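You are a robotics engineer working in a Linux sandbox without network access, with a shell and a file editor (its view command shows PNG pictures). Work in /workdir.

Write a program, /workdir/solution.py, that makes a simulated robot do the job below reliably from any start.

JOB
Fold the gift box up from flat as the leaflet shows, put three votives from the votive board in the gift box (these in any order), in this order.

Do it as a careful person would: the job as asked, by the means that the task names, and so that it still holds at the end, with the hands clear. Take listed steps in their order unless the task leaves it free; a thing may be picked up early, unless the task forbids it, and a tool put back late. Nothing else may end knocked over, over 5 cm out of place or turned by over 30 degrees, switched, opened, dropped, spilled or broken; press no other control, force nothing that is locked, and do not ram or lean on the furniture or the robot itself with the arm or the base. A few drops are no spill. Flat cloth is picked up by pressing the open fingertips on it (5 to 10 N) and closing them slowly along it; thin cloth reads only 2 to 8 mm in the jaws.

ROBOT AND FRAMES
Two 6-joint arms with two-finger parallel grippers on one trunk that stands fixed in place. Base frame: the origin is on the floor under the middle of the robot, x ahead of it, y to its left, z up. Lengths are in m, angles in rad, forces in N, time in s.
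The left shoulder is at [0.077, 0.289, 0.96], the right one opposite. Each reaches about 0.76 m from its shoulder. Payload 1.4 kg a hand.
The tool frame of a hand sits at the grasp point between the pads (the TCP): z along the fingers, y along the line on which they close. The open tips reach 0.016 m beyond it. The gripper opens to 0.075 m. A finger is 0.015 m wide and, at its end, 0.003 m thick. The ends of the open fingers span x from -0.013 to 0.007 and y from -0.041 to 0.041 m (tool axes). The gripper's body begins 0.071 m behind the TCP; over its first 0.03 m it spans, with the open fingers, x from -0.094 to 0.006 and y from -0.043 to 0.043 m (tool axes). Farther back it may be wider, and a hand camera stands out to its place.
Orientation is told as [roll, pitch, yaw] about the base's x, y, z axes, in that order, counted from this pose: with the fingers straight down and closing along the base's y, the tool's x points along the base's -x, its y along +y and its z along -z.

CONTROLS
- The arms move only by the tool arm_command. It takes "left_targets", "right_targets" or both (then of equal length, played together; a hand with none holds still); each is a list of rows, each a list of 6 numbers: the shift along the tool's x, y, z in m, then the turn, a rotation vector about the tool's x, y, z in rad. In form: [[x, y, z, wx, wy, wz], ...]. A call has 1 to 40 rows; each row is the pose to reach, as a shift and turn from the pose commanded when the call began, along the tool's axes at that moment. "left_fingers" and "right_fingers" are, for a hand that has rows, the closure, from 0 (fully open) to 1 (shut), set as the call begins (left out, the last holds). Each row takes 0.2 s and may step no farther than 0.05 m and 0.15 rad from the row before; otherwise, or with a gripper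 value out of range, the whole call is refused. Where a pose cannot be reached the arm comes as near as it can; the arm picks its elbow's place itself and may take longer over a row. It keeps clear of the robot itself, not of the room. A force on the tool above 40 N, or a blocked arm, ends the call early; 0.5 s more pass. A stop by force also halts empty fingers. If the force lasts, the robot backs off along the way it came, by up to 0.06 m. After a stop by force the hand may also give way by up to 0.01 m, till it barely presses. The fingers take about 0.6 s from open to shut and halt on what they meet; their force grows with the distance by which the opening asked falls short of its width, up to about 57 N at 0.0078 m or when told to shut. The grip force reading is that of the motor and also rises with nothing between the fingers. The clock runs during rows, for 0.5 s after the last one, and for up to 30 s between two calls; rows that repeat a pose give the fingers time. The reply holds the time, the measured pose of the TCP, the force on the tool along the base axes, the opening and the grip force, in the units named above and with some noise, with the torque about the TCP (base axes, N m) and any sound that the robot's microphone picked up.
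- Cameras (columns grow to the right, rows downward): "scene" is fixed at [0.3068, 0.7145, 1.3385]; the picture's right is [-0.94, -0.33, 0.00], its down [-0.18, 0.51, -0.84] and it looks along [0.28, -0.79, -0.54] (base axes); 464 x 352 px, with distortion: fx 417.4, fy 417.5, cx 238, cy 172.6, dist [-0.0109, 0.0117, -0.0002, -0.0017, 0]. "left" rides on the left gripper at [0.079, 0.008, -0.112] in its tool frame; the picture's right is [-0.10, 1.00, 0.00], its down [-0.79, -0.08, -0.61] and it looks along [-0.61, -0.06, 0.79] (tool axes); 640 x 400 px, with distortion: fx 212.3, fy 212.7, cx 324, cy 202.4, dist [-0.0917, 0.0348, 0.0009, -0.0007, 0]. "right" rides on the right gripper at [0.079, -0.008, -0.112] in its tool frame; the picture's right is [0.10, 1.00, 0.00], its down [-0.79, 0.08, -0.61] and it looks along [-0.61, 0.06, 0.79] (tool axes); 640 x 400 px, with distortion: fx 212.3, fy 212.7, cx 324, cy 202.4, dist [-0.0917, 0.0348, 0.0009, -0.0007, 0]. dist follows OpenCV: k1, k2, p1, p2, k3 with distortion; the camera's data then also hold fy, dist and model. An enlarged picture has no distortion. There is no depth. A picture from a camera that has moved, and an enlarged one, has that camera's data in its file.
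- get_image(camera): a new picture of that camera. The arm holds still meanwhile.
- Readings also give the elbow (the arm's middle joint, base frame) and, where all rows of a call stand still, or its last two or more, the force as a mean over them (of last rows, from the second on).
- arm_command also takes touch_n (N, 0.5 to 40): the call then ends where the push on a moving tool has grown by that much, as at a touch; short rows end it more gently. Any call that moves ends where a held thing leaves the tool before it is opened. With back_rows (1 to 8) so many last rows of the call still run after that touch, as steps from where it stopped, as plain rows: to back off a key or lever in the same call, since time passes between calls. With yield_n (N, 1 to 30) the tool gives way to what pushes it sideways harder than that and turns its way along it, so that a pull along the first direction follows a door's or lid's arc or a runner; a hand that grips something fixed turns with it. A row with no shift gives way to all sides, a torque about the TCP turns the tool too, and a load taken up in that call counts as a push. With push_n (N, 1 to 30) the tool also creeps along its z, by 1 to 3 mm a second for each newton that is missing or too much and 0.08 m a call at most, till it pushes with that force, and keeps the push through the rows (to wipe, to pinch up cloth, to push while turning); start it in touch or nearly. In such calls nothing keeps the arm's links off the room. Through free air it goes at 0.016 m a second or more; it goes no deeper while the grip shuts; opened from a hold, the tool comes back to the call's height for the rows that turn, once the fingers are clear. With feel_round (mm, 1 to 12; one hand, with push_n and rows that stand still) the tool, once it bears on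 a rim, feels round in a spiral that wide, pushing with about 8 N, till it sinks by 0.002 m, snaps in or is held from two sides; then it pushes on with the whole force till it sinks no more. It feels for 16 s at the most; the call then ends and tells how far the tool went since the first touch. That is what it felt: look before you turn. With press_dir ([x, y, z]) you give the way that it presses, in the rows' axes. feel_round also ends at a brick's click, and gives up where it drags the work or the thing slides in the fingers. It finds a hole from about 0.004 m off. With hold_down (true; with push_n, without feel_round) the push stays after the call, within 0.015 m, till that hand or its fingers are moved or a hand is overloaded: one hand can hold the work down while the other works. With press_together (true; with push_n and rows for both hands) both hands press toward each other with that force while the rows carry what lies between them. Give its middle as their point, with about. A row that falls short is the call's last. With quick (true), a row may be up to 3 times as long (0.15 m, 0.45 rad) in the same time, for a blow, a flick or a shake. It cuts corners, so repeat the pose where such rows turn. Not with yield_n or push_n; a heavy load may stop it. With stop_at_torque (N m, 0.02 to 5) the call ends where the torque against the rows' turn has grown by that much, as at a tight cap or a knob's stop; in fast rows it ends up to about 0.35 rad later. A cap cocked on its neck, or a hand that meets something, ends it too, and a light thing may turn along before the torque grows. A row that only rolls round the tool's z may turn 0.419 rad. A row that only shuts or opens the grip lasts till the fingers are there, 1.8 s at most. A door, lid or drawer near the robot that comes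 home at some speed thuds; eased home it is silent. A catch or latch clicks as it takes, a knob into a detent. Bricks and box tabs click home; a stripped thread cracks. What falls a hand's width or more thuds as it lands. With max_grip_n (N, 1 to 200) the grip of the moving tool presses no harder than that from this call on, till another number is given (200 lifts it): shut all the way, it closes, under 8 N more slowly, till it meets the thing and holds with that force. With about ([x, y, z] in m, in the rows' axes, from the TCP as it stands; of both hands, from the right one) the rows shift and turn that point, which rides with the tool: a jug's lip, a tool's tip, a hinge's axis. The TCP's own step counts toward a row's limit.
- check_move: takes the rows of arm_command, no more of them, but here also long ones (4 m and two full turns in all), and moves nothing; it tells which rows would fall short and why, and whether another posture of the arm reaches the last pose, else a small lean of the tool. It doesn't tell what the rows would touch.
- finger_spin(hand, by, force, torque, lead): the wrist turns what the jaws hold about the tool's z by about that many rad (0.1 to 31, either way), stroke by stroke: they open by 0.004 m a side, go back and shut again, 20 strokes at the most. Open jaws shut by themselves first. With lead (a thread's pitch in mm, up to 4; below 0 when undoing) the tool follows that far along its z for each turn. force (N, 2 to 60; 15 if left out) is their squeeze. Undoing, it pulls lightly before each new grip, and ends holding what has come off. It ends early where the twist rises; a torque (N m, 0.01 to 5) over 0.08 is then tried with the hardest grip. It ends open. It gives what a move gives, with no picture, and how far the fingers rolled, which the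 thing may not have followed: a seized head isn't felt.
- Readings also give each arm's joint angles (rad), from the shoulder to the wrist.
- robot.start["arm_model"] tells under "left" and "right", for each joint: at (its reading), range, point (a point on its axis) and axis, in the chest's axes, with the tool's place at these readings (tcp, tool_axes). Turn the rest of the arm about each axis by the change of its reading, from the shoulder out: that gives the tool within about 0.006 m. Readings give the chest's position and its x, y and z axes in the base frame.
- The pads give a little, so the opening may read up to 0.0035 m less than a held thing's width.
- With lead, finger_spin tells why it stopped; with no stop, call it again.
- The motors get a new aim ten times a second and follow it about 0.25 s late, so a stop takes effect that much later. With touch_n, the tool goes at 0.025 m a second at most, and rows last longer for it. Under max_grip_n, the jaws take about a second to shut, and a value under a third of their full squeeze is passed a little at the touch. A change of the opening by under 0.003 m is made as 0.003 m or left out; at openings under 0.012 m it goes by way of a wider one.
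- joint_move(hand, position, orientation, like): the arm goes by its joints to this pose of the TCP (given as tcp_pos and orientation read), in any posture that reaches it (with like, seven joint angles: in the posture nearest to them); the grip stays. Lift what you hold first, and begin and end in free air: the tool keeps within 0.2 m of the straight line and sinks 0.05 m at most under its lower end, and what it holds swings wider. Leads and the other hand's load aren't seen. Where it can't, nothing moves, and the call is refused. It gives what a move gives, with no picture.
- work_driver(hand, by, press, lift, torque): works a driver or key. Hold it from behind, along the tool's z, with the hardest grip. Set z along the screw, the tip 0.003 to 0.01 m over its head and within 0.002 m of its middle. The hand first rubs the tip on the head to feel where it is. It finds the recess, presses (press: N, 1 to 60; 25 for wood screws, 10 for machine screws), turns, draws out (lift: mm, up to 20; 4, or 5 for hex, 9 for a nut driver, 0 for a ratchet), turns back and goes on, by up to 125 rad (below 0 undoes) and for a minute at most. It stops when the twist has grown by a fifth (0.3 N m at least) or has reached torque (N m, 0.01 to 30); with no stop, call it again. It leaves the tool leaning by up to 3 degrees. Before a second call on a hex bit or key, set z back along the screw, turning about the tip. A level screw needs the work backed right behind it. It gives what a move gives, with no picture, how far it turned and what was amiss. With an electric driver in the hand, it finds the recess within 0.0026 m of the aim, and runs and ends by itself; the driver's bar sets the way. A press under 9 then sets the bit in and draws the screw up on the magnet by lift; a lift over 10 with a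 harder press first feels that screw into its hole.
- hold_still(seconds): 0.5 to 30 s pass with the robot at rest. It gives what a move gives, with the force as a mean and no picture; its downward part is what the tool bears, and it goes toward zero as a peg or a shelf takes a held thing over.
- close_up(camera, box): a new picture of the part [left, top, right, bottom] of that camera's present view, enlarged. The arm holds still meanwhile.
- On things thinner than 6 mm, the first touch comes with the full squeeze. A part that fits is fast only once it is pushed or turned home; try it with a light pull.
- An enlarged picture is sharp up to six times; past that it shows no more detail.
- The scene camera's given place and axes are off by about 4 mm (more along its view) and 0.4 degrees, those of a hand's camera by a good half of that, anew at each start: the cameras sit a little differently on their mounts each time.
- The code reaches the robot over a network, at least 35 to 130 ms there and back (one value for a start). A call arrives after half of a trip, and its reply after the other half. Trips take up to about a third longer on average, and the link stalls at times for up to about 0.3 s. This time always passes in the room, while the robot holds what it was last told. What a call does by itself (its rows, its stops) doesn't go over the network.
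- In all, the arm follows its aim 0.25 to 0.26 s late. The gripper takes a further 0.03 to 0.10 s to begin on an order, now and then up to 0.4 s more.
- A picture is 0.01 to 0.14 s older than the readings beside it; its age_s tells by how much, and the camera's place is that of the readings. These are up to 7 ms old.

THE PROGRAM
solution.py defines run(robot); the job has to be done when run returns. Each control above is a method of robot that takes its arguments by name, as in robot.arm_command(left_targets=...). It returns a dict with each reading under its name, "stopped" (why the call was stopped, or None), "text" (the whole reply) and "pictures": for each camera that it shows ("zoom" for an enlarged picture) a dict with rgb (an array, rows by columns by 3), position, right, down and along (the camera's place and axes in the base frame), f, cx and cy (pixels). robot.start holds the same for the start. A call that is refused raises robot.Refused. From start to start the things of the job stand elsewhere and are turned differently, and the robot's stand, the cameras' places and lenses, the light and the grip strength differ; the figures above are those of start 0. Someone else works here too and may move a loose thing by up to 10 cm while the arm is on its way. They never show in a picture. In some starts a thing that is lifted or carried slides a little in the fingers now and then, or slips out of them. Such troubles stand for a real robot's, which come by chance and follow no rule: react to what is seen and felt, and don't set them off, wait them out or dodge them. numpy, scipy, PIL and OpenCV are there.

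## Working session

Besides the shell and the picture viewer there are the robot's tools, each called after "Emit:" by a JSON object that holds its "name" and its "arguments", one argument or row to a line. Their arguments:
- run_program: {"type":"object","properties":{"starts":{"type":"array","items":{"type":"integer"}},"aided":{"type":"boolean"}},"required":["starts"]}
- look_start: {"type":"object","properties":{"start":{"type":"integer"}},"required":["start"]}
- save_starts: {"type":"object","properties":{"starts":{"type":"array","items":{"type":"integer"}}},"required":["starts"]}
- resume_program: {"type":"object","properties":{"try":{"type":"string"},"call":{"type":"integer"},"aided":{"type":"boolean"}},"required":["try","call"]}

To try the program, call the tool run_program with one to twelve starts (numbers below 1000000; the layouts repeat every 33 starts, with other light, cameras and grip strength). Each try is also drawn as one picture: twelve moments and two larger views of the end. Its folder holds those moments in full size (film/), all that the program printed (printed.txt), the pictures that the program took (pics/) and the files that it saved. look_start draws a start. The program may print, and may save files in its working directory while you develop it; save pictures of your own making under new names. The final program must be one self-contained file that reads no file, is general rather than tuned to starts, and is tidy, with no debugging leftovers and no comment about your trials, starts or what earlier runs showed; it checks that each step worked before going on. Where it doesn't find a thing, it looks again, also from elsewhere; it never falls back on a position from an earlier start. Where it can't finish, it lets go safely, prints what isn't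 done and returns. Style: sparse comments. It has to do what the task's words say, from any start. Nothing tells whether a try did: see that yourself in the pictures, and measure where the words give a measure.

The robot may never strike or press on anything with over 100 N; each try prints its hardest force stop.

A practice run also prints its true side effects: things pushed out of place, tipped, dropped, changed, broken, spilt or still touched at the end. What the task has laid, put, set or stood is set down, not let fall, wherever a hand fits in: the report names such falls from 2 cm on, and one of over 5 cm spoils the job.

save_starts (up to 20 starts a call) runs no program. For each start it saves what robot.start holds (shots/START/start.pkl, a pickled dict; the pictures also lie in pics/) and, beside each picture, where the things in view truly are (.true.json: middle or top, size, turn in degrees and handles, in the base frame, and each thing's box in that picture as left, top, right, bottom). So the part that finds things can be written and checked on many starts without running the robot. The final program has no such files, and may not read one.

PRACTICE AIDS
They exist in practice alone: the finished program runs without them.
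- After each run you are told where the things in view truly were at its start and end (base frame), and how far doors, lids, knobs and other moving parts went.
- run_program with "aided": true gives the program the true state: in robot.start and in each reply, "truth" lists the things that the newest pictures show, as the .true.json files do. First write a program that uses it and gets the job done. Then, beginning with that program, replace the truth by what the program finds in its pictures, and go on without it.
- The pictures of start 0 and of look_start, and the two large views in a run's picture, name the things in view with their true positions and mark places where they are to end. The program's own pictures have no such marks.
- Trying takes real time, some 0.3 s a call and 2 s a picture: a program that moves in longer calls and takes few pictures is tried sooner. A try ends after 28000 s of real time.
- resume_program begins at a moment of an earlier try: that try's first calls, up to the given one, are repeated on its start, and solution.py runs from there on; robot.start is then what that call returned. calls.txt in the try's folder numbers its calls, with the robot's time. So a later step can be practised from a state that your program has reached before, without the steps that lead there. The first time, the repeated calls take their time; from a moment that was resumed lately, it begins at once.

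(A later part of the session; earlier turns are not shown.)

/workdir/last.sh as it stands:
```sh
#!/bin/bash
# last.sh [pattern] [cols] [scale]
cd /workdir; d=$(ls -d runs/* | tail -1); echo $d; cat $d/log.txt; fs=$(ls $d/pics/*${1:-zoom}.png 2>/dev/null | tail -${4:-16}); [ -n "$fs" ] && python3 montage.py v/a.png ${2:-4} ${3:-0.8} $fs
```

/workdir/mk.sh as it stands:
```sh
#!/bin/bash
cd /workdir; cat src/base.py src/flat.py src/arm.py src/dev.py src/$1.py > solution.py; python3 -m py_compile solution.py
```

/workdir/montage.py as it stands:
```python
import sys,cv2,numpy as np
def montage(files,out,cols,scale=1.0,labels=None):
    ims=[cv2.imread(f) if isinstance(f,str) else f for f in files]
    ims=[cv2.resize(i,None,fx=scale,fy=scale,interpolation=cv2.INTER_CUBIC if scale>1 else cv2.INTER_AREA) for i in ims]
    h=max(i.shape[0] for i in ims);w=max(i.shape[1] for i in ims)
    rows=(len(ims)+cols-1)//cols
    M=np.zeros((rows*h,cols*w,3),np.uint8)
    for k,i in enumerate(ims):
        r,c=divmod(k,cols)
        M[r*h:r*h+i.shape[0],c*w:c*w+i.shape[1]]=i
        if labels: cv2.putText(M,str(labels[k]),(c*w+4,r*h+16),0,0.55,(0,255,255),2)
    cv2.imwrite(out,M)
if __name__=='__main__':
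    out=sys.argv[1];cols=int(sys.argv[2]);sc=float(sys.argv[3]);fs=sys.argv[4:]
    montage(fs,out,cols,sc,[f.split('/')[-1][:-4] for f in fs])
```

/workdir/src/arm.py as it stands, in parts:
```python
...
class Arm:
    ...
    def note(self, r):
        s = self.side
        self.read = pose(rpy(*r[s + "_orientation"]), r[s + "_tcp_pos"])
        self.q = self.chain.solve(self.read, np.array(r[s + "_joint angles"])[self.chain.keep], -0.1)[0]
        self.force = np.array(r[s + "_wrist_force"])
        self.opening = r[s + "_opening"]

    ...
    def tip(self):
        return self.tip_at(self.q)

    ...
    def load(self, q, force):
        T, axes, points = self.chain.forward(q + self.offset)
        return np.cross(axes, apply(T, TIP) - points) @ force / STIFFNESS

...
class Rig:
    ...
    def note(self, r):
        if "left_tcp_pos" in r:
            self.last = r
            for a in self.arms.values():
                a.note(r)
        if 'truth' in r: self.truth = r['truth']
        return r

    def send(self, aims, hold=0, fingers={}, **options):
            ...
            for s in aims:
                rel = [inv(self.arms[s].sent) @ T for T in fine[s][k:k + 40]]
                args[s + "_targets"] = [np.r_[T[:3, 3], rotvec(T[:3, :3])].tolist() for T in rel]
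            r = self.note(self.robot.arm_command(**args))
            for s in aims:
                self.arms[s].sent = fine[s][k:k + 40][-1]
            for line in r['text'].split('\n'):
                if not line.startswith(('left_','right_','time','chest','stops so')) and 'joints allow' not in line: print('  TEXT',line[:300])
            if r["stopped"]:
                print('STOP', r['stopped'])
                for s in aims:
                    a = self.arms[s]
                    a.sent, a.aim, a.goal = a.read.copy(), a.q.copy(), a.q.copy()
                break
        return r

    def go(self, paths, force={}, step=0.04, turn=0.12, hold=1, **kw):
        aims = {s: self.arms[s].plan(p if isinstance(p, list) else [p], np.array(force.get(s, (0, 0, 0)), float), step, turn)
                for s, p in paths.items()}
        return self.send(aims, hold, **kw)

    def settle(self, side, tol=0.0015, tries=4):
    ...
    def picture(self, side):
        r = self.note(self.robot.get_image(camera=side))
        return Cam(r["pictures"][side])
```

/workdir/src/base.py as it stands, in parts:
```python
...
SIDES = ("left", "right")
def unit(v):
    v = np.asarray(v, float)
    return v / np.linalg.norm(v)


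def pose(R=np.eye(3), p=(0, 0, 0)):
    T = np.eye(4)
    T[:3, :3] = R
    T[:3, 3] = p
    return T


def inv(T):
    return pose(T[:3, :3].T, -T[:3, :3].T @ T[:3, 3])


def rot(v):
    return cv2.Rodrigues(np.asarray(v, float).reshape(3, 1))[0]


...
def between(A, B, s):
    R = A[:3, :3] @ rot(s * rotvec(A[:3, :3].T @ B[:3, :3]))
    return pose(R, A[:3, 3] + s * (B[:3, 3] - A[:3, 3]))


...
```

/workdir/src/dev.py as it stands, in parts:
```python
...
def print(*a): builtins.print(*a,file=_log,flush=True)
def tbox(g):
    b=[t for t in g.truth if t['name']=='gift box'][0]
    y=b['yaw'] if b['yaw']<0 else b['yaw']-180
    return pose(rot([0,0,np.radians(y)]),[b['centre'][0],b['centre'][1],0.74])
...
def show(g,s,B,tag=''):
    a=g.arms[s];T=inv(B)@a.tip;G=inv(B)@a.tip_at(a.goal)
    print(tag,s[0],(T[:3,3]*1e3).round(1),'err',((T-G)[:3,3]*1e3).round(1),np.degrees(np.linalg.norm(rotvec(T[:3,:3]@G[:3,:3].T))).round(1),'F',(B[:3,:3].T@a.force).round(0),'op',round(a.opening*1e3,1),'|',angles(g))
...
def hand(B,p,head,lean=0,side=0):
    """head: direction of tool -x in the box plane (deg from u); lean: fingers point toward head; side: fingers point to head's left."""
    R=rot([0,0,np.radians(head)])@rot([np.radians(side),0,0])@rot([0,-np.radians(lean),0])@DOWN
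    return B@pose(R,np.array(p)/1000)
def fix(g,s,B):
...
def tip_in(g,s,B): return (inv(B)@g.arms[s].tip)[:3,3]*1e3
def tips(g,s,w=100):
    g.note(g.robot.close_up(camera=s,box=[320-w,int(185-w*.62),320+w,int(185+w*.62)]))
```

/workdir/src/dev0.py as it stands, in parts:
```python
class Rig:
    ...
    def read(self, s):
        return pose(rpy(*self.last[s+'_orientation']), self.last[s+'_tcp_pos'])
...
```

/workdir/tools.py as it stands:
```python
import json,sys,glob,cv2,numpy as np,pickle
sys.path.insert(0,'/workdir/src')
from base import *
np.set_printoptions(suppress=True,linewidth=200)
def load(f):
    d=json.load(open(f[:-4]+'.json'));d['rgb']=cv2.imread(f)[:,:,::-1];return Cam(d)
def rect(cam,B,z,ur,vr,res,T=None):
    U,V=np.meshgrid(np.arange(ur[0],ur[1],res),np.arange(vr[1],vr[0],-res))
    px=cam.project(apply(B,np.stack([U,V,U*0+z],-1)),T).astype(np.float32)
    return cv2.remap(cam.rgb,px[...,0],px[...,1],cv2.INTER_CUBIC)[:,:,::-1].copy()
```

View /workdir/start0/pics/000_scene.png

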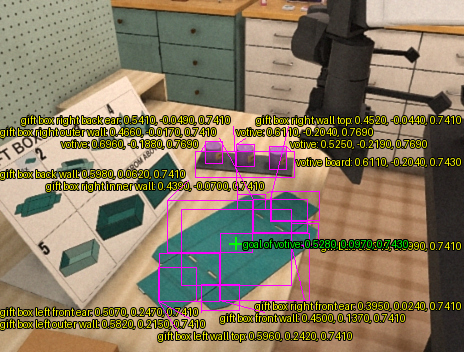

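```bash
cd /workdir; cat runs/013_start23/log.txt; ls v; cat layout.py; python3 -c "
import pickle
s=pickle.load(open('shots/23/start.pkl','rb'))
print(s['text'])
print(s['arm_model'])
"; cat shots/23/pics/*scene*.true.json | head -c 3000
```

```text
fix left 190 0.15 [-7.3 -3.5 -3.4] [-1.6  1.9 -2.5  3.6 -1.7 -0.2]
fix right 183 0.11 [-2.8  3.1  1.2] [ 1.3 -0.1 -0.  -0.9  2.8  0.9]
press l [-23.2 -11.    3.1] err [ -3.2 -10.9  -0.9] 2.6 F [-0. -3. 11.] op 74.8 |  box [0.432, 0.019, 0.741] -105 t0
drag l [-15.1  12.1   7.2] err [ 4.9 12.1  5.2] 3.2 F [2. 4. 4.] op 74.8 |  box [0.386, 0.038, 0.742] -100 t0
up l [-33.8 -49.8  39.7] err [-0.7 -1.3 -0.3] 0.8 F [-0.  0. -1.] op 75.1 |  box [0.384, 0.039, 0.741] -100 t0
  TEXT right hand out of reach, approached as far as the arm can: row 9 (row 9: the arm would meet the robot's body; short by 0.005 m and 0.017 rad)
under r [  75.3 -129.6   62.6] err [ 25.3 -34.6  82.6] 5.9 F [ 2. -0.  1.] op 0.0 |  box [0.384, 0.039, 0.741] -100 t0
fold20 r [  77.9 -129.7   98.4] err [ 27.9 -32.4  86.3] 4.7 F [-1. -0. -2.] op 0.0 |  box [0.384, 0.039, 0.741] -100 t0
  back r [  76.5 -130.6   77.1] err [ 26.5 -33.4  86.9] 4.4 F [-1. -0.  1.] op 0.0 |  box [0.384, 0.039, 0.741] -100 t0
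fold40 r [  69.2 -118.7  116.4] err [ 19.2 -27.5  91. ] 4.2 F [ 0.  0. -2.] op 0.0 |  box [0.384, 0.039, 0.741] -100 t0
  back r [  75.9 -130.1   79.1] err [ 25.9 -32.9  88.9] 4.4 F [ 0. -1.  1.] op 0.0 |  box [0.384, 0.039, 0.741] -100 t0
fold60 r [  68.6 -108.4  126.5] err [ 18.6 -27.4  90.6] 4.3 F [-1. -0. -1.] op 0.0 |  box [0.384, 0.039, 0.741] -100 t0
  back r [  77.5 -128.6   77.9] err [ 27.5 -31.5  87.6] 4.3 F [ 0. -0.  1.] op 0.0 |  box [0.384, 0.039, 0.741] -100 t0
fold90 r [ 71.  -88.  134.9] err [ 21.  -27.5  91.4] 4.2 F [-1. -0. -1.] op 0.0 |  box [0.384, 0.039, 0.741] -100 t0
  back r [  75.1 -131.9  100. ] err [ 25.1 -34.6  87.9] 4.2 F [-0.  2.  1.] op 0.0 |  box [0.384, 0.039, 0.741] -100 t0
fold110 r [ 76.8 -76.8 126.1] err [ 26.8 -30.9  83.8] 4.6 F [ 1. -1.  0.] op 0.0 |  box [0.384, 0.039, 0.741] -100 t0
  back r [  74.4 -123.8  114.3] err [ 24.4 -32.6  88.9] 4.2 F [0. 1. 1.] op 0.0 |  box [0.384, 0.039, 0.741] -100 t0
fold130 r [ 78.2 -64.1 119.1] err [ 28.2 -31.5  82.9] 4.6 F [ 2. -1.  0.] op 0.0 |  box [0.384, 0.039, 0.741] -100 t0
  back r [  74.7 -113.2  123.7] err [ 24.7 -32.3  87.9] 4.3 F [-0.  1.  2.] op 0.0 |  box [0.384, 0.039, 0.741] -100 t0
fold150 r [ 78.1 -53.9 109.3] err [ 28.1 -31.8  83.3] 4.7 F [ 1. -2. -0.] op 0.0 |  box [0.384, 0.039, 0.741] -100 t0
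  back r [ 71.4 -97.1 133.9] err [ 21.4 -29.4  91.8] 4.4 F [-2.  1.  0.] op 0.0 |  box [0.384, 0.039, 0.741] -100 t0
10s r [ 71.9 -97.2 134. ] err [ 21.9 -29.5  91.8] 4.4 F [-2.  1.  1.] op 0.0 |  box [0.384, 0.039, 0.741] -100 t0
10s r [ 72.  -97.5 134. ] err [ 22.  -29.8  91.8] 4.4 F [-1.  2. -1.] op 0.0 |  box [0.384, 0.038, 0.741] -100 t0
10s r [ 72.3 -97.7 134. ] err [ 22.3 -29.9  91.8] 4.3 F [-1.  1.  0.] op 0.0 |  box [0.384, 0.038, 0.741] -100 t0
a.png
b.png
s0.png
sc0.png
sc1.png
sc2.png
from tools import *
from montage import montage
ims=[]
for i in range(33):
    th={}
    for c in ['scene','left','right']:
        for t in json.load(open(f'shots/{i}/pics/000_{c}.true.json'))['things']: th[t['name']]=t
    c=load(f'shots/{i}/pics/000_left.png')
    B=pose(rot([0,0,-np.pi/2]),[0,0,0.74])
    im=rect(c,B,0,(-.75,.45),(.1,.85),0.004)
    for x in (.3,.4,.5,.6,.7):
        y=int((.85-x)/.004);cv2.line(im,(0,y),(8,y),(0,0,255))
    cv2.line(im,(0,int(.55/.004)),(300,int(.55/.004)),(0,0,255));cv2.line(im,(187,0),(187,200),(0,0,255))
    ims.append(im)
montage(ims,'v/a.png',6,1,list(range(33)))
time: 0.0
left_tcp_pos: [0.2709, 0.0266, 0.9532]
left_orientation: [-0.002, -0.01, -0.012]
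left_wrist_force: [0.3, -0.3, 0.3]
left_moment: [-0.02, 0.0, 0.0]
left_opening: 0.0751
left_grip_force: 0.1
left_joint angles: [0.824, 0.389, 0.0, 1.461, 1.283, 1.576, 0.812]
left_elbow: [0.1419, 0.2119, 1.204]
right_tcp_pos: [0.3249, -0.2228, 0.9506]
right_orientation: [0.009, 0.002, 0.009]
right_wrist_force: [-0.2, 0.4, -0.5]
right_moment: [-0.02, -0.02, 0.02]
right_opening: 0.0751
right_grip_force: 0.1
right_joint angles: [0.241, 0.182, 0.0, 1.744, 1.215, 1.562, 0.232]
right_elbow: [0.1259, -0.2842, 1.2199]
chest position: [-0.0, -0.0001, 0.9599]
chest axes: [[1.0, 0.0, 0.0], [0.0, 1.0, 0.0], [0.0, 0.0, 1.0]]
{'left': {'at': [0.82397, 0.38956, 0.0, 1.46136, 1.28247, 1.57638, 0.8121], 'range': [[-2.58309, 3.01942], [-1.53589, 2.05949], [0.0, 0.0], [0.03491, 3.05433], [-1.53589, 1.53589], [0.03491, 3.10669], [-2.05949, 2.05949]], 'point': [[0.06, 0.3, -0.0409], [0.0736, 0.2853, 0.0], [0.0736, 0.2853, 0.0], [0.1417, 0.2117, 0.2442], [0.3129, 0.0268, 0.2342], [0.3402, -0.0026, 0.1605], [0.3137, 0.0263, 0.1249]], 'axis': [[0.0, 0.0, -1.0], [0.7338, 0.6793, 0.0], [0.0, 0.0, 0.0], [0.7338, 0.6793, 0.0], [0.7338, 0.6793, 0.0], [0.6793, -0.7338, 0.0083], [-0.0097, 0.0023, 1.0]], 'slides': [False, False, False, False, False, False, False], 'tcp': [0.2709, 0.0265, -0.0066], 'tool_axes': [[-0.9999, 0.0118, -0.0097], [0.0119, 0.9999, -0.0022], [0.0097, -0.0023, -1.0]]}, 'right': {'at': [0.24103, 0.18169, 0.0, 1.74393, 1.2151, 1.5619, 0.23213], 'range': [[-2.58309, 3.01942], [-1.53589, 2.05949], [0.0, 0.0], [0.03491, 3.05433], [-1.53589, 1.53589], [0.03491, 3.10669], [-2.05949, 2.05949]], 'point': [[0.06, -0.3, -0.0409], [0.0794, -0.2952, 0.0], [0.0794, -0.2952, 0.0], [0.1257, -0.2838, 0.2597], [0.3691, -0.224, 0.2308], [0.4075, -0.2146, 0.1569], [0.3691, -0.2237, 0.1215]], 'axis':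 [[0.0, 0.0, 1.0], [-0.2387, 0.9711, 0.0], [0.0, 0.0, 0.0], [-0.2387, 0.9711, 0.0], [-0.2387, 0.9711, 0.0], [-0.9711, -0.2387, -0.0009], [-0.0012, 0.0089, -1.0]], 'slides': [False, False, False, False, False, False, False], 'tcp': [0.3249, -0.2229, -0.0094], 'tool_axes': [[-1.0, -0.0089, 0.0011], [-0.0089, 0.9999, 0.0089], [-0.0012, 0.0089, -1.0]]}}
{"time_s": 0.0, "things": [{"name": "gift box", "centre": [0.432, 0.019, 0.741], "size": [0.206, 0.113, 0.003], "yaw": -105.0, "tilt": 0, "foot_top_z": [0.74, 0.743], "box": [206, 194, 322, 271]}, {"name": "votive", "centre": [0.434, -0.258, 0.769], "size": [0.046, 0.046, 0.046], "yaw": -85.0, "tilt": 0, "foot_top_z": [0.746, 0.792], "box": [313, 158, 322, 166]}, {"name": "gift box inside", "top": [0.436, 0.018, 0.743], "size": [0.162, 0.086], "yaw": -105.0}, {"name": "votive", "centre": [0.521, -0.251, 0.769], "size": [0.046, 0.046, 0.046], "yaw": -85.0, "tilt": 0, "foot_top_z": [0.746, 0.792], "box": [279, 131, 298, 157]}, {"name": "votive", "centre": [0.347, -0.266, 0.769], "size": [0.046, 0.046, 0.046], "yaw": -85.0, "tilt": 0, "foot_top_z": [0.746, 0.792], "box": [351, 151, 372, 175]}, {"name": "gift box front wall", "centre": [0.352, 0.041, 0.741], "moves": "turns", "axis": [0.26, 0.97, 0.0], "pivot": [0.378, 0.034, 0.741], "now": -0.0, "shut_open": [90.0, 0.0], "box": [249, 220, 343, 287]}, {"name": "gift box right inner wall", "centre": [0.383, -0.164, 0.741], "handles": [[0.378, -0.181, 0.741]], "moves": "turns", "axis": [-0.97, 0.26, 0.0], "pivot": [0.39, -0.139, 0.741], "now": -0.0, "shut_open": [90.0, 0.0], "box": [300, 175, 353, 206]}, {"name": "gift box right wall top", "centre": [0.391, -0.135, 0.741], "moves": "turns", "axis": [-0.97, 0.26, 0.0], "pivot": [0.392, -0.132, 0.741], "now": -0.0, "shut_open": [90.0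, 0.0], "box": [298, 183, 338, 207]}, {"name": "votive board", "centre": [0.434, -0.258, 0.743], "size": [0.09, 0.26, 0.006], "yaw": -85.0, "tilt": 0, "foot_top_z": [0.74, 0.746], "box": [265, 140, 381, 188]}, {"name": "gift box right front ear", "centre": [0.321, -0.08, 0.741], "handles": [[0.32, -0.1, 0.741]], "moves": "turns", "axis": [-0.97, 0.26, 0.0], "pivot": [0.326, -0.056, 0.741], "now": -0.0, "shut_open": [90.0, 0.0], "box": [322, 210, 351, 232]}, {"name": "gift box right outer wall", "centre": [0.399, -0.107, 0.741], "moves": "turns", "axis": [-0.97, 0.26, 0.0], "pivot": [0.406, -0.081, 0.741], "now": 0.0, "shut_open": [90.0, 0.0], "box": [280, 183, 338, 219]}, {"name": "gift box left front ear", "centre": [0.386, 0.161, 0.741], "handles": [[0.395, 0.179, 0.741]], "moves": "turns", "axis": [0.97, -0.26, 0.0], "pivot": [0.377, 0.137, 0.741], "now": -0.0, "shut_open": [90.0, 0.0], "box": [230, 271, 270, 298]}, {"name": "gift box right back ear", "centre": [0.479, -0.123, 0.741], "handles": [[0.47, -0.141, 0.741]], "moves": "turns", "axis": [-0.97, 0.26, 0.0], "pivot": [0.487, -0.099, 0.741], "now": 0.0, "shut_open": [90.0, 0.0], "box": [263, 178, 293, 194]}, {"name": "gift box left outer wall", "centre": [0.466, 0.144, 0.741], "moves": "turns", "axis": [0.97, -0.26, 0.0], "pivot": [0.459, 0.119, 0.741], "now": 0.0, "shut_open": [90.0, 0.0], "box": [183, 239, 248, 288]}, {"name": "gift box back wall", "centre": [0.513, -0.003, 0.741], "moves": "turns", "axis": [-0.26, -0.97, 0.0], "pivot": [0.487, 0.004, 0.741], "now"
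```

```bash
cd /workdir; cat tools.py montage.py; python3 - <<'E'
import json
for i in range(33):
    th={}
    for c in ['scene','left','right']:
        for t in json.load(open(f'shots/{i}/pics/000_{c}.true.json'))['things']:
            if 'now' not in t: th[t['name']]=t
    s=''
    for k,t in th.items():
        if k in('votive','gift box inside'):continue
        s+=f" | {k[:7]} {t['centre'][0]:.2f},{t['centre'][1]:.2f} {t['yaw']:.0f}"+(f" {t['size']}" if i==0 else '')
    print(i,s)
E
python3 layout.py
```

```text
import json,sys,glob,cv2,numpy as np,pickle
sys.path.insert(0,'/workdir/src')
from base import *
np.set_printoptions(suppress=True,linewidth=200)
def load(f):
    d=json.load(open(f[:-4]+'.json'));d['rgb']=cv2.imread(f)[:,:,::-1];return Cam(d)
def rect(cam,B,z,ur,vr,res,T=None):
    U,V=np.meshgrid(np.arange(ur[0],ur[1],res),np.arange(vr[1],vr[0],-res))
    px=cam.project(apply(B,np.stack([U,V,U*0+z],-1)),T).astype(np.float32)
    return cv2.remap(cam.rgb,px[...,0],px[...,1],cv2.INTER_CUBIC)[:,:,::-1].copy()
import sys,cv2,numpy as np
def montage(files,out,cols,scale=1.0,labels=None):
    ims=[cv2.imread(f) if isinstance(f,str) else f for f in files]
    ims=[cv2.resize(i,None,fx=scale,fy=scale,interpolation=cv2.INTER_CUBIC if scale>1 else cv2.INTER_AREA) for i in ims]
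    h=max(i.shape[0] for i in ims);w=max(i.shape[1] for i in ims)
    rows=(len(ims)+cols-1)//cols
    M=np.zeros((rows*h,cols*w,3),np.uint8)
    for k,i in enumerate(ims):
        r,c=divmod(k,cols)
        M[r*h:r*h+i.shape[0],c*w:c*w+i.shape[1]]=i
        if labels: cv2.putText(M,str(labels[k]),(c*w+4,r*h+16),0,0.55,(0,255,255),2)
    cv2.imwrite(out,M)
if __name__=='__main__':
    out=sys.argv[1];cols=int(sys.argv[2]);sc=float(sys.argv[3]);fs=sys.argv[4:]
    montage(fs,out,cols,sc,[f.split('/')[-1][:-4] for f in fs])
0  | gift bo 0.52,0.10 -117 [0.206, 0.113, 0.003] | votive  0.61,-0.20 -80 [0.09, 0.26, 0.006]
1  | gift bo 0.45,0.14 -74
2  | gift bo 0.39,0.19 -65 | votive  0.36,-0.19 -4
3  | gift bo 0.45,0.12 -102 | votive  0.45,-0.17 99
4  | gift bo 0.42,0.12 -110
5  | gift bo 0.50,0.30 82
6  | gift bo 0.52,0.26 -68
7  | gift bo 0.50,0.25 -104
8  | gift bo 0.49,0.16 121
9  | gift bo 0.53,0.20 -86
10  | gift bo 0.51,0.08 -71
11  | gift bo 0.47,0.25 -111
12  | gift bo 0.44,0.19 -88
13  | gift bo 0.46,0.24 -81 | votive  0.48,-0.06 -96
14  | gift bo 0.50,0.07 -88
15  | gift bo 0.49,0.19 -62 | votive  0.51,-0.18 -131
16  | gift bo 0.50,0.13 -63
17  | gift bo 0.44,0.12 -111
18  | gift bo 0.53,0.19 -69 | votive  0.57,-0.19 -157
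19  | gift bo 0.47,0.12 80
20  | gift bo 0.42,0.12 75 | votive  0.56,-0.22 -96
21  | gift bo 0.49,0.06 -88
22  | gift bo 0.50,0.07 -107 | votive  0.50,-0.24 96
23  | gift bo 0.43,0.02 -105 | votive  0.43,-0.26 -85
24  | gift bo 0.38,0.12 -118 | votive  0.42,-0.19 81
25  | gift bo 0.47,0.14 -114
26  | gift bo 0.46,0.02 124 | votive  0.54,-0.29 -78
27  | gift bo 0.37,0.21 -72
28  | gift bo 0.52,0.17 122 | votive  0.61,-0.12 -81
29  | gift bo 0.50,0.16 -84
30  | gift bo 0.42,0.19 -118
31  | gift bo 0.50,0.14 104 | votive  0.56,-0.17 -92
32  | gift bo 0.44,0.15 -109
```

View /workdir/v/a.png

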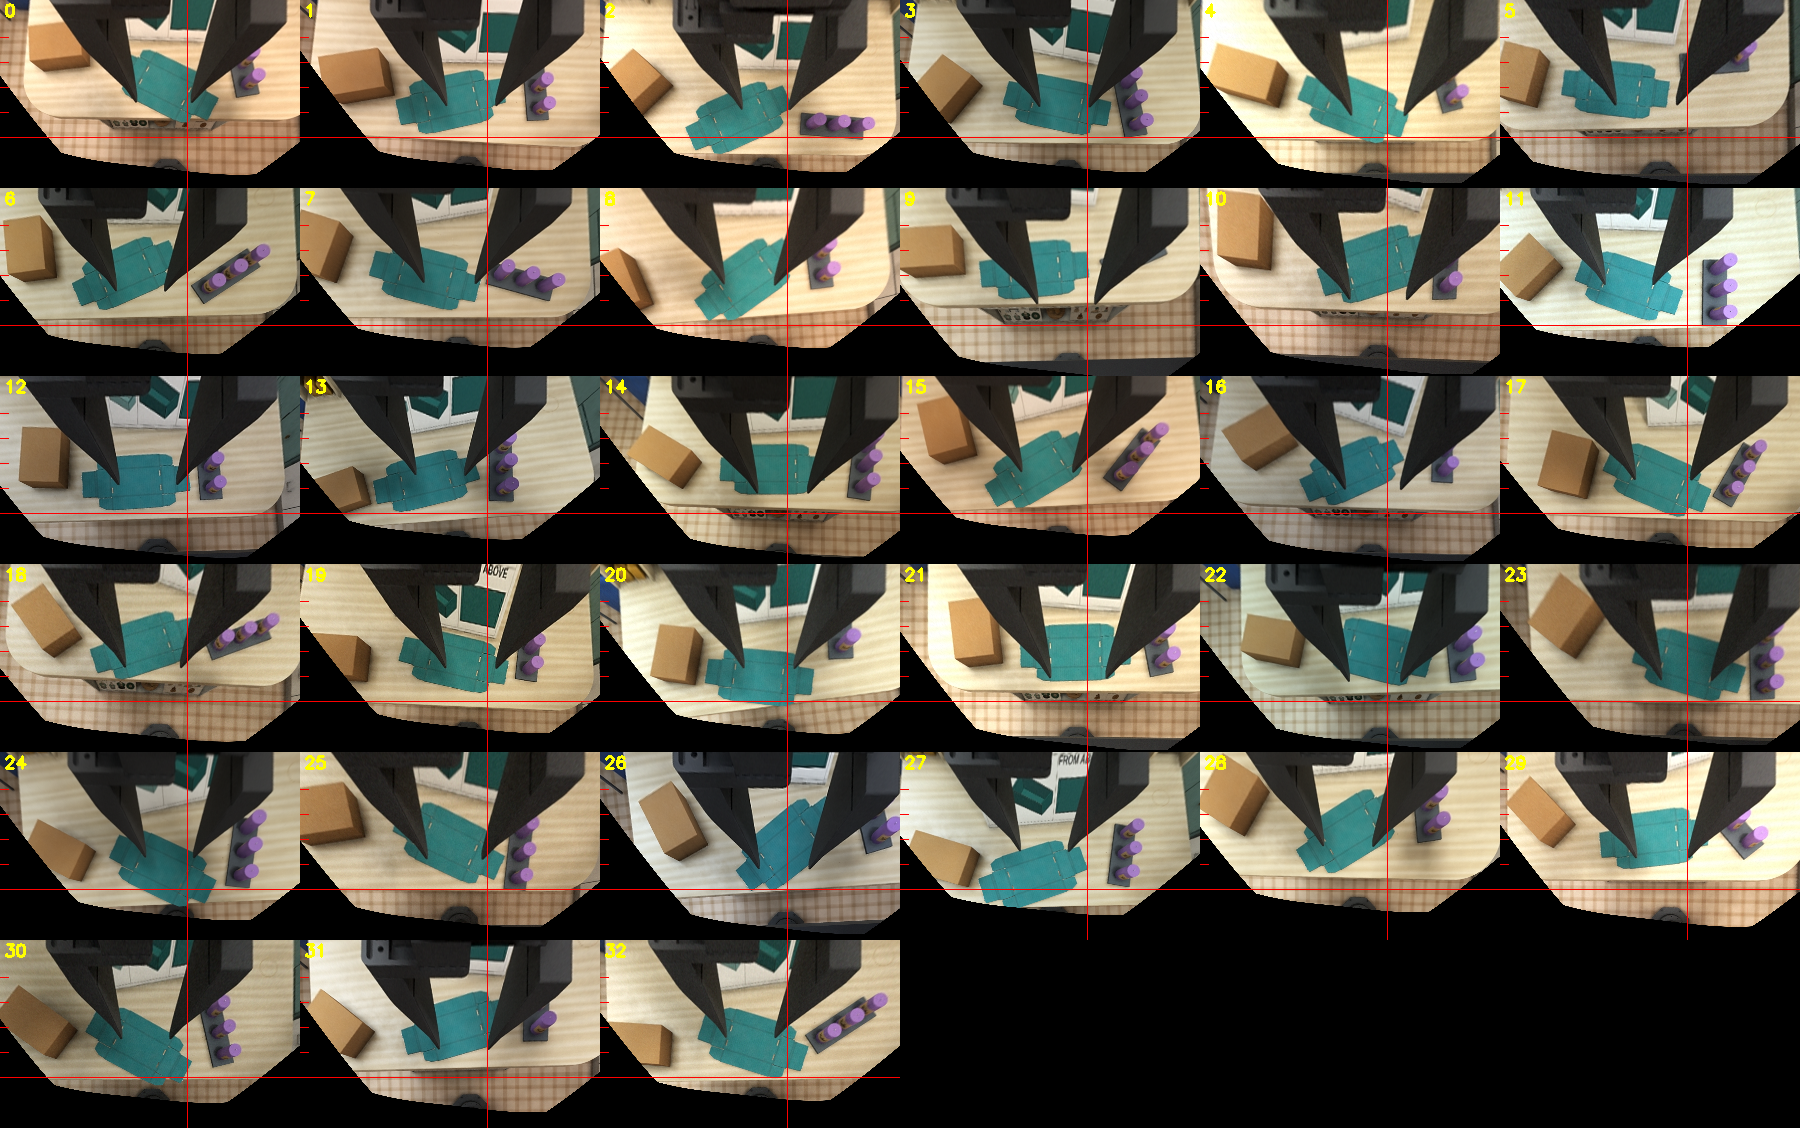

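```bash
cd /workdir; python3 - <<'E'
s=open('src/arm.py').read()
s=s.replace('''            if r["stopped"]:
''','''            if "out of reach" in r["text"]:
                raise RuntimeError("short")
            if r["stopped"]:
''')
open('src/arm.py','w').write(s)
E
cat >> src/dev.py <<'E'
def fin(T,sgn,gap=0.075):
    """pose of the tips' middle when finger sgn's inner tip edge is at T"""
    return T@pose(p=(0,-sgn*gap/2,0))
def fin_in(g,s,B,sgn):
    a=g.arms[s];return (inv(B)@a.tip@pose(p=(0,sgn*a.opening/2,0)))[:3,3]*1e3
def tang(g,name):
    t=[t['now'] for t in g.truth if t['name']=='gift box '+name]
    return t[0] if t else np.nan
def touch(g,s,B,mk,z0,z1,dz=2.0):
    """lower until z stalls; returns measured z of the contact (mm)"""
    g.go({s:mk(z0)},step=0.02);g.settle(s,0.001)
    out=[]
    for z in np.arange(z0-dz,z1,-dz):
        g.go({s:mk(z)},step=0.005)
        a=g.arms[s];e=(inv(B)@a.tip)[2,3]*1e3-(inv(B)@mk(z))[2,3]*1e3
        out.append((round(z,1),round(z+e,1),round(a.force[2],1)))
        if len(out)>2 and out[-3][1]-out[-1][1]<0.25*dz and e>3: break
    print('touch',s,[tuple(map(float,o)) for o in out])
    return out[-1][1]
E
cat > src/e7.py <<'E'
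def run(robot):
    g=Rig(robot);B=tbox(g)
    L,R='left','right'
    g.go({L:hand(B,(-70,0,90),30,25),R:hand(B,(150,-70,90),150,20)},fingers={L:0,R:0})
    for s in SIDES: fix(g,s,B)
    al=12
    P=lambda v,z,u=-20,al=al:fin(hand(B,(u,v,z),0,15,al),-1)
    g.go({L:P(-125,30),R:hand(B,(40,25,40),130,28)},fingers={L:0,R:0})
    H=lambda z:hand(B,(20,25,z),130,28)
    zh=touch(g,R,B,H,12,-12)
    g.go({R:H(zh)},force={R:(0,0,-12)});show(g,R,B,'hold')
    g.go({L:P(-115,15)});g.settle(L);fix(g,L,B)
    z=touch(g,L,B,lambda z:P(-115,z),9,-12);print(fin_in(g,L,B,-1).round(1));tips(g,L,140)
    V=B[:3,1];Z=np.array([0,0,1.])
    for f in (1,2,3,4,5):
        g.go({L:P(-110,z)},force={L:V*f-Z*1.0},step=0.003);show(g,L,B,f'push{f}');print(fin_in(g,L,B,-1).round(1))
    tips(g,L,140)
    v0=fin_in(g,L,B,-1)[1];r=53
    for a in (3,6,10,15,20,25,30,35,40,45,50):
        t=np.radians(a);d=V*np.cos(t)-Z*np.sin(t)
        g.go({L:P(v0+r*(1-np.cos(t)),z+r*np.sin(t))},force={L:d*5},step=0.002);show(g,L,B,f'lift{a}');print(fin_in(g,L,B,-1).round(1),tang(g,'front wall'))
        if a in(10,30,50): tips(g,L,140)
    g.go({L:P(-125,60)},step=0.01);g.picture(L);print('released',tang(g,'front wall'))
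    g.note(robot.hold_still(seconds=10));g.picture(L);print('10s',tang(g,'front wall'))
E
./mk.sh e7
```

```text
(no output)
```

Emit:
{"name": "run_program", "arguments": {
  "starts": [23],
  "aided": true
}}

```text
start 23: the program crashed; ended at 20 s after 17 calls; force stops 0; side effects: fair box is still touched; picture: runs/014_start23/film.png
truly, at the start (base frame, m): gift box middle [0.432, 0.019, 0.741], turned -105.0 degrees; votive middle [0.434, -0.258, 0.769], turned -85.0 degrees; gift box inside top [0.436, 0.018, 0.743], turned -105.0 degrees; votive middle [0.521, -0.251, 0.769], turned -85.0 degrees; votive middle [0.347, -0.266, 0.769], turned -85.0 degrees; gift box front wall middle [0.352, 0.041, 0.741], turned to -0.0 degrees (shut 90.0, open 0.0); gift box right inner wall middle [0.383, -0.164, 0.741], turned to -0.0 degrees (shut 90.0, open 0.0); gift box right wall top middle [0.391, -0.135, 0.741], turned to -0.0 degrees (shut 90.0, open 0.0); votive board middle [0.434, -0.258, 0.743], turned -85.0 degrees; gift box right front ear middle [0.321, -0.08, 0.741], turned to -0.0 degrees (shut 90.0, open 0.0); gift box right outer wall middle [0.399, -0.107, 0.741], turned to 0.0 degrees (shut 90.0, open 0.0); gift box left front ear middle [0.386, 0.161, 0.741], turned to -0.0 degrees (shut 90.0, open 0.0); gift box right back ear middle [0.479, -0.123, 0.741], turned to 0.0 degrees (shut 90.0, open 0.0); gift box left outer wall middle [0.466, 0.144, 0.741], turned to 0.0 degrees (shut 90.0, open 0.0); gift box back wall middle [0.513, -0.003, 0.741], turned to -0.0 degrees (shut 90.0, open 0.0); gift box left wall top middle [0.474, 0.173, 0.741], turned to -0.0 degrees (shut 90.0, open 0.0)
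truly, at the end (base frame, m): gift box middle [0.431, 0.018, 0.741], turned -105.0 degrees; votive middle [0.434, -0.258, 0.769], turned -85.0 degrees; gift box inside top [0.435, 0.017, 0.743], turned -105.0 degrees; votive middle [0.521, -0.251, 0.769], turned -85.0 degrees; votive middle [0.347, -0.266, 0.769], turned -85.0 degrees; gift box front wall middle [0.351, 0.04, 0.742], turned to -0.0 degrees (shut 90.0, open 0.0); gift box back wall middle [0.512, -0.003, 0.742], turned to 0.0 degrees (shut 90.0, open 0.0); gift box left front ear middle [0.385, 0.16, 0.742], turned to 0.0 degrees (shut 90.0, open 0.0); gift box right outer wall middle [0.398, -0.107, 0.742], turned to 0.0 degrees (shut 90.0, open 0.0); gift box right back ear middle [0.478, -0.123, 0.742], turned to 0.0 degrees (shut 90.0, open 0.0); gift box right wall top middle [0.39, -0.136, 0.742], turned to -0.0 degrees (shut 90.0, open 0.0); gift box left outer wall middle [0.465, 0.144, 0.742], turned to 0.0 degrees (shut 90.0, open 0.0); gift box right front ear middle [0.32, -0.081, 0.742], turned to 0.0 degrees (shut 90.0, open 0.0); gift box left wall top middle [0.473, 0.173, 0.742], turned to -0.0 degrees (shut 90.0, open 0.0); gift box right inner wall middle [0.382, -0.164, 0.742], turned to -0.0 degrees (shut 90.0, open 0.0); gift box left back ear middle [0.543, 0.117, 0.742], turned to 0.0 degrees (shut 90.0, open 0.0)
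truly, parts that move: gift box front wall turns from 90 (shut) to 0 (open) degrees: -0 at the start, -0 to -0 on the way, -0 at the end; gift box right inner wall turns from 90 (shut) to 0 (open) degrees: -0 at the start, -0 to -0 on the way, -0 at the end; gift box right wall top turns from 90 (shut) to 0 (open) degrees: -0 at the start, -0 to -0 on the way, -0 at the end; gift box right front ear turns from 90 (shut) to 0 (open) degrees: -0 at the start, -0 to -0 on the way, 0 at the end; gift box right outer wall turns from 90 (shut) to 0 (open) degrees: 0 at the start, 0 to 0 on the way, 0 at the end; gift box left front ear turns from 90 (shut) to 0 (open) degrees: -0 at the start, -0 to -0 on the way, 0 at the end; gift box right back ear turns from 90 (shut) to 0 (open) degrees: 0 at the start, 0 to 0 on the way, 0 at the end; gift box left outer wall turns from 90 (shut) to 0 (open) degrees: 0 at the start, 0 to 0 on the way, 0 at the end
Traceback (most recent call last):
  File "solution.py", line 400, in run
    g.go({L:P(-115,15)});g.settle(L);fix(g,L,B)
                         ~~~~~~~~^^^
  File "solution.py", line 323, in settle
    self.send({side: [aim]}, 1)
    ~~~~~~~~~^^^^^^^^^^^^^^^^^^
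  File "solution.py", line 298, in send
    raise RuntimeError("short")
RuntimeError: short
```

```bash
cd /workdir; ./last.sh zoom 3 0.7
```

```text
runs/014_start23
fix left 190 0.15 [-7.3 -3.5 -3.4] [-1.6  1.9 -2.5  3.6 -1.7 -0.2]
fix right 184 0.11 [-2.8  3.1  1.1] [ 1.3 -0.1 -0.  -0.9  2.9  0.9]
touch right [(10.0, 11.5, 0.6), (8.0, 9.6, 1.9), (6.0, 7.9, 3.8), (4.0, 7.8, 3.6), (2.0, 7.5, 4.5)]
hold r [20.6 24.9  6. ] err [ 0.6 -0.1 -1.5] 0.8 F [-1.  0.  7.] op 74.8 |  box [0.432, 0.019, 0.741] -105 t0
  TEXT left hand out of reach, approached as far as the arm can: row 1 (row 1: the arm would meet the other arm; short by 0.011 m and 0.035 rad)
```

```bash
cd /workdir; ls runs/014_start23/film runs/014_start23; python3 - <<'E'
import cv2
im=cv2.imread('runs/014_start23/film.png');print(im.shape)
E
```

```text
runs/014_start23:
calls.txt
film
film.png
log.txt
pics
printed.txt
solution.py

runs/014_start23/film:
00_0s.png
01_0s.png
02_6s.png
03_6s.png
04_6s.png
05_11s.png
06_11s.png
07_17s.png
08_17s.png
09_17s.png
10_20s.png
11_20s.png
(1000, 1280, 3)
```

View /workdir/runs/014_start23/film.png

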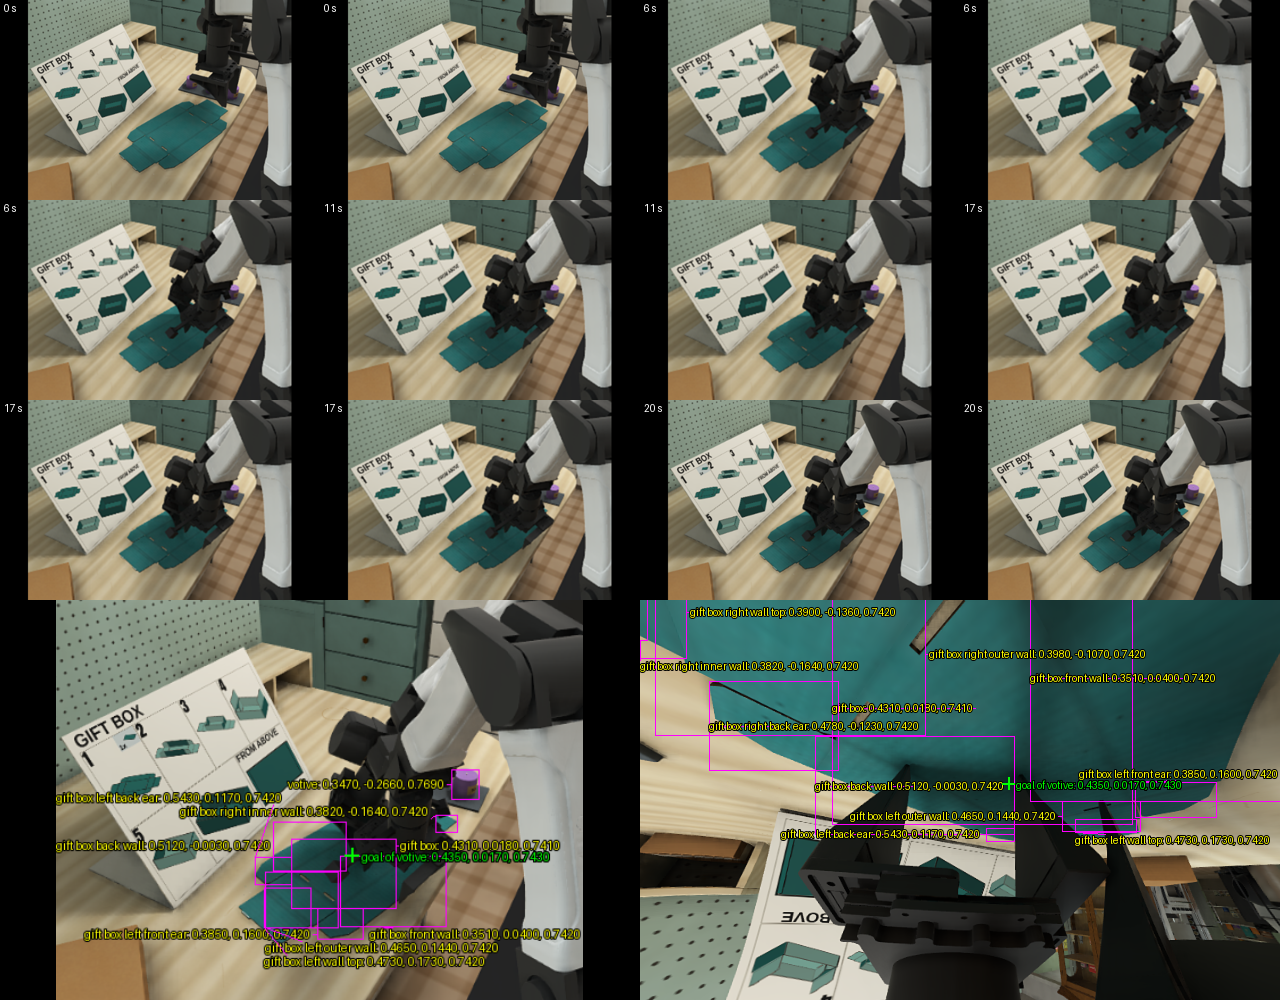

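```bash
cd /workdir; sed -i 's/P=lambda v,z,u=-20,al=al:fin(hand(B,(u,v,z),0,15,al),-1)/P=lambda v,z,u=-20,al=al:fin(hand(B,(u,v,z),10,32,al),-1)/; s/R:hand(B,(40,25,40),130,28)/R:hand(B,(60,10,40),170,40)/; s/H=lambda z:hand(B,(20,25,z),130,28)/H=lambda z:hand(B,(55,10,z),170,40)/; s/al=12/al=8/' src/e7.py; ./mk.sh e7
```

```text
(no output)
```

Emit:
{"name": "run_program", "arguments": {
  "starts": [23],
  "aided": true
}}

```text
start 23: the program ran to its end; ended at 67 s after 52 calls; force stops 0; side effects: fair box is still touched; picture: runs/015_start23/film.png
truly, at the start (base frame, m): gift box middle [0.432, 0.019, 0.741], turned -105.0 degrees; votive middle [0.434, -0.258, 0.769], turned -85.0 degrees; gift box inside top [0.436, 0.018, 0.743], turned -105.0 degrees; votive middle [0.521, -0.251, 0.769], turned -85.0 degrees; votive middle [0.347, -0.266, 0.769], turned -85.0 degrees; gift box front wall middle [0.352, 0.041, 0.741], turned to -0.0 degrees (shut 90.0, open 0.0); gift box right inner wall middle [0.383, -0.164, 0.741], turned to -0.0 degrees (shut 90.0, open 0.0); gift box right wall top middle [0.391, -0.135, 0.741], turned to -0.0 degrees (shut 90.0, open 0.0); votive board middle [0.434, -0.258, 0.743], turned -85.0 degrees; gift box right front ear middle [0.321, -0.08, 0.741], turned to -0.0 degrees (shut 90.0, open 0.0); gift box right outer wall middle [0.399, -0.107, 0.741], turned to 0.0 degrees (shut 90.0, open 0.0); gift box left front ear middle [0.386, 0.161, 0.741], turned to -0.0 degrees (shut 90.0, open 0.0); gift box right back ear middle [0.479, -0.123, 0.741], turned to 0.0 degrees (shut 90.0, open 0.0); gift box left outer wall middle [0.466, 0.144, 0.741], turned to 0.0 degrees (shut 90.0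, open 0.0); gift box back wall middle [0.513, -0.003, 0.741], turned to -0.0 degrees (shut 90.0, open 0.0); gift box left wall top middle [0.474, 0.173, 0.741], turned to -0.0 degrees (shut 90.0, open 0.0)
truly, at the end (base frame, m): gift box middle [0.433, 0.019, 0.741], turned -105.0 degrees; votive middle [0.434, -0.258, 0.769], turned -85.0 degrees; gift box inside top [0.437, 0.018, 0.743], turned -105.0 degrees; votive middle [0.521, -0.251, 0.769], turned -85.0 degrees; votive middle [0.347, -0.266, 0.769], turned -85.0 degrees; gift box right outer wall middle [0.4, -0.106, 0.742], turned to 0.0 degrees (shut 90.0, open 0.0); gift box front wall middle [0.353, 0.041, 0.742], turned to 0.0 degrees (shut 90.0, open 0.0); gift box right wall top middle [0.392, -0.135, 0.742], turned to -0.0 degrees (shut 90.0, open 0.0); gift box right back ear middle [0.48, -0.122, 0.742], turned to 0.0 degrees (shut 90.0, open 0.0); gift box back wall middle [0.514, -0.002, 0.742], turned to 0.0 degrees (shut 90.0, open 0.0); gift box right front ear middle [0.322, -0.08, 0.742], turned to 0.0 degrees (shut 90.0, open 0.0); gift box right inner wall middle [0.385, -0.164, 0.742], turned to -0.0 degrees (shut 90.0, open 0.0); gift box left front ear middle [0.386, 0.161, 0.742], turned to 0.0 degrees (shut 90.0, open 0.0); gift box left outer wall middle [0.467, 0.145, 0.742], turned to 0.0 degrees (shut 90.0, open 0.0); gift box left wall top middle [0.474, 0.174, 0.742], turned to 0.0 degrees (shut 90.0, open 0.0); gift box left inner wall middle [0.482, 0.202, 0.742], turned to -0.0 degrees (shut 90.0, open 0.0)
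truly, parts that move: gift box front wall turns from 90 (shut) to 0 (open) degrees: -0 at the start, -0 to -0 on the way, 0 at the end; gift box right inner wall turns from 90 (shut) to 0 (open) degrees: -0 at the start, -0 to -0 on the way, -0 at the end; gift box right wall top turns from 90 (shut) to 0 (open) degrees: -0 at the start, -0 to -0 on the way, -0 at the end; gift box right front ear turns from 90 (shut) to 0 (open) degrees: -0 at the start, -0 to -0 on the way, 0 at the end; gift box right outer wall turns from 90 (shut) to 0 (open) degrees: 0 at the start, 0 to 0 on the way, 0 at the end; gift box left front ear turns from 90 (shut) to 0 (open) degrees: -0 at the start, -0 to -0 on the way, 0 at the end; gift box right back ear turns from 90 (shut) to 0 (open) degrees: 0 at the start, 0 to 0 on the way, 0 at the end; gift box left outer wall turns from 90 (shut) to 0 (open) degrees: 0 at the start, 0 to 0 on the way, 0 at the end
```

```bash
cd /workdir; ./last.sh zoom 3 0.7
```

```text
runs/015_start23
fix left 189 0.13 [-7.2 -3.4 -3.4] [-1.6  1.9 -2.6  3.7 -1.7 -0.2]
fix right 183 0.12 [-2.6  3.2  1.1] [ 1.3 -0.1 -0.  -0.9  2.8  0.9]
touch right [(10.0, 8.7, 0.2), (8.0, 8.0, 1.7), (6.0, 7.7, 4.6), (4.0, 7.5, 2.7), (2.0, 7.4, 2.9)]
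hold r [56.6 12.3  5.5] err [ 1.6  2.3 -1.9] 0.7 F [ 1. -0. 11.] op 75.1 |  box [0.434, 0.02, 0.741] -105 t0
fix left 148 0.12 [-5.7 -2.1 -1.3] [-2.6  1.8 -1.9  3.8 -2.5 -1.4]
touch left [(7.0, 7.4, 1.6), (5.0, 5.6, 0.7), (3.0, 2.8, 1.4), (1.0, 2.2, 3.1), (-1.0, 2.0, 4.8), (-3.0, 1.8, 5.6)]
[ -18.3 -114.4    2.1]
push1 l [-26.3 -65.7  13.9] err [0.2 7.8 6.8] 1.7 F [ 1. -0. -1.] op 75.1 |  box [0.434, 0.02, 0.741] -105 t0
[ -20.  -102.2    7.7]
push2 l [-26.6 -63.2  15.1] err [-0.1 10.2  8. ] 2.1 F [-0. -0. -0.] op 75.1 |  box [0.434, 0.02, 0.741] -105 t0
[-20.4 -99.7   8.7]
push3 l [-25.3 -55.1  17.9] err [ 1.2 18.3 10.9] 3.9 F [ 0. -1. -1.] op 75.1 |  box [0.434, 0.02, 0.741] -105 t0
[-19.  -91.4  10.4]
push4 l [-24.9 -46.7  21.7] err [ 1.6 26.7 14.7] 5.5 F [-0. -1. -2.] op 75.1 |  box [0.434, 0.02, 0.741] -105 t0
[-18.4 -82.7  13.1]
push5 l [-25.6 -38.3  25. ] err [ 0.8 35.1 17.9] 7.4 F [ 0. -0. -1.] op 75.1 |  box [0.433, 0.019, 0.741] -105 t0
[-19.2 -74.   15.2]
lift3 l [-25.6   4.3  30.8] err [ 0.9 41.7 21. ] 9.2 F [-0. -2.  1.] op 75.1 |  box [0.433, 0.019, 0.741] -105 t0
[-19.1 -31.   19.9] 0.0
lift6 l [-25.6   4.7  32.2] err [ 0.9 41.8 19.6] 9.3 F [ 1.  0. -1.] op 75.1 |  box [0.433, 0.019, 0.741] -105 t0
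[-19.1 -30.6  21.2] 0.0
lift10 l [-26.7   2.4  32.7] err [-0.3 39.  16.4] 8.7 F [-0.  0. -1.] op 75.1 |  box [0.433, 0.019, 0.741] -105 t0
[-20.3 -33.   22.1] 0.0
lift15 l [-27.9   0.2  34.3] err [-1.5 35.8 13.6] 7.9 F [ 0. -1. -1.] op 75.1 |  box [0.433, 0.019, 0.741] -105 t0
[-21.4 -35.3  24.2] 0.0
lift20 l [-28.3  -1.1  36.8] err [-1.9 33.1 11.7] 7.4 F [-1. -0. -2.] op 75.1 |  box [0.433, 0.019, 0.741] -105 t0
[-21.8 -36.8  27. ] 0.0
lift25 l [-29.2  -3.2  39.4] err [-2.7 29.3 10. ] 6.6 F [-1.  0. -1.] op 75.1 |  box [0.433, 0.019, 0.741] -105 t0
[-22.7 -39.   30. ] 0.0
lift30 l [-29.3  -4.4  40.3] err [-2.8 25.9  6.8] 5.9 F [ 1.  0. -1.] op 75.1 |  box [0.433, 0.019, 0.741] -105 t0
[-22.9 -40.3  31.3] 0.0
lift35 l [-30.2  -3.7  42.6] err [-3.8 24.2  5.2] 5.4 F [ 1. -1. -1.] op 75.1 |  box [0.433, 0.019, 0.741] -105 t0
[-23.7 -39.6  33.9] 0.0
lift40 l [-30.7  -4.8  44.3] err [-4.2 20.2  3.2] 4.5 F [ 1.  0. -1.] op 75.1 |  box [0.433, 0.019, 0.741] -105 t0
[-24.2 -40.9  36.2] 0.0
lift45 l [-30.6  -4.1  47.6] err [-4.1 17.8  3.1] 4.0 F [-1. -0. -1.] op 75.1 |  box [0.433, 0.019, 0.741] -105 t0
[-24.1 -40.2  39.8] 0.0
lift50 l [-31.1  -6.9  44.2] err [-4.6 11.6 -3.5] 2.6 F [-0. -2.  1.] op 75.1 |  box [0.433, 0.019, 0.741] -105 t0
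[-24.7 -43.3  37.2] 0.0
released 0.0
10s 0.0
```

```bash
cd /workdir; cat > src/e8.py <<'E'
def run(robot):
    g=Rig(robot);B=tbox(g)
    L,R='left','right'
    g.go({L:hand(B,(-70,0,90),30,25),R:hand(B,(150,-70,90),150,20)},fingers={L:0,R:0})
    for s in SIDES: fix(g,s,B)
    g.go({R:hand(B,(220,-100,120),150,20)},fingers={R:0})
    O=(60,15);Z=np.array([0,0,1.])
    H=lambda z,B=B:hand(B,(0,0,z),*O)
    z=touch(g,L,B,H,10,-12)
    F=10
    g.go({L:H(z)},force={L:-Z*F});show(g,L,B,'press')
    B2=pose(rot([0,0,-np.pi/2]),[0.345,0.05,.74])
    d=unit(B2[:3,3]-B[:3,3])
    for k in range(1,11):
        g.go({L:H(z,between(B,B2,k/10))},force={L:-Z*F+d*F*0.4*min(1,k/3)},step=0.005);show(g,L,between(B,B2,k/10),'drag');print('   rel',tip_in(g,L,tbox(g)).round(1))
    g.go({L:g.arms[L].tip},step=0.01);show(g,L,B2,'relax')
    g.go({L:pose(p=(0,0,.08))@g.arms[L].tip},step=0.01);g.picture(L);B=tbox(g);show(g,L,B,'up')
E
./mk.sh e8
```

```text
(no output)
```

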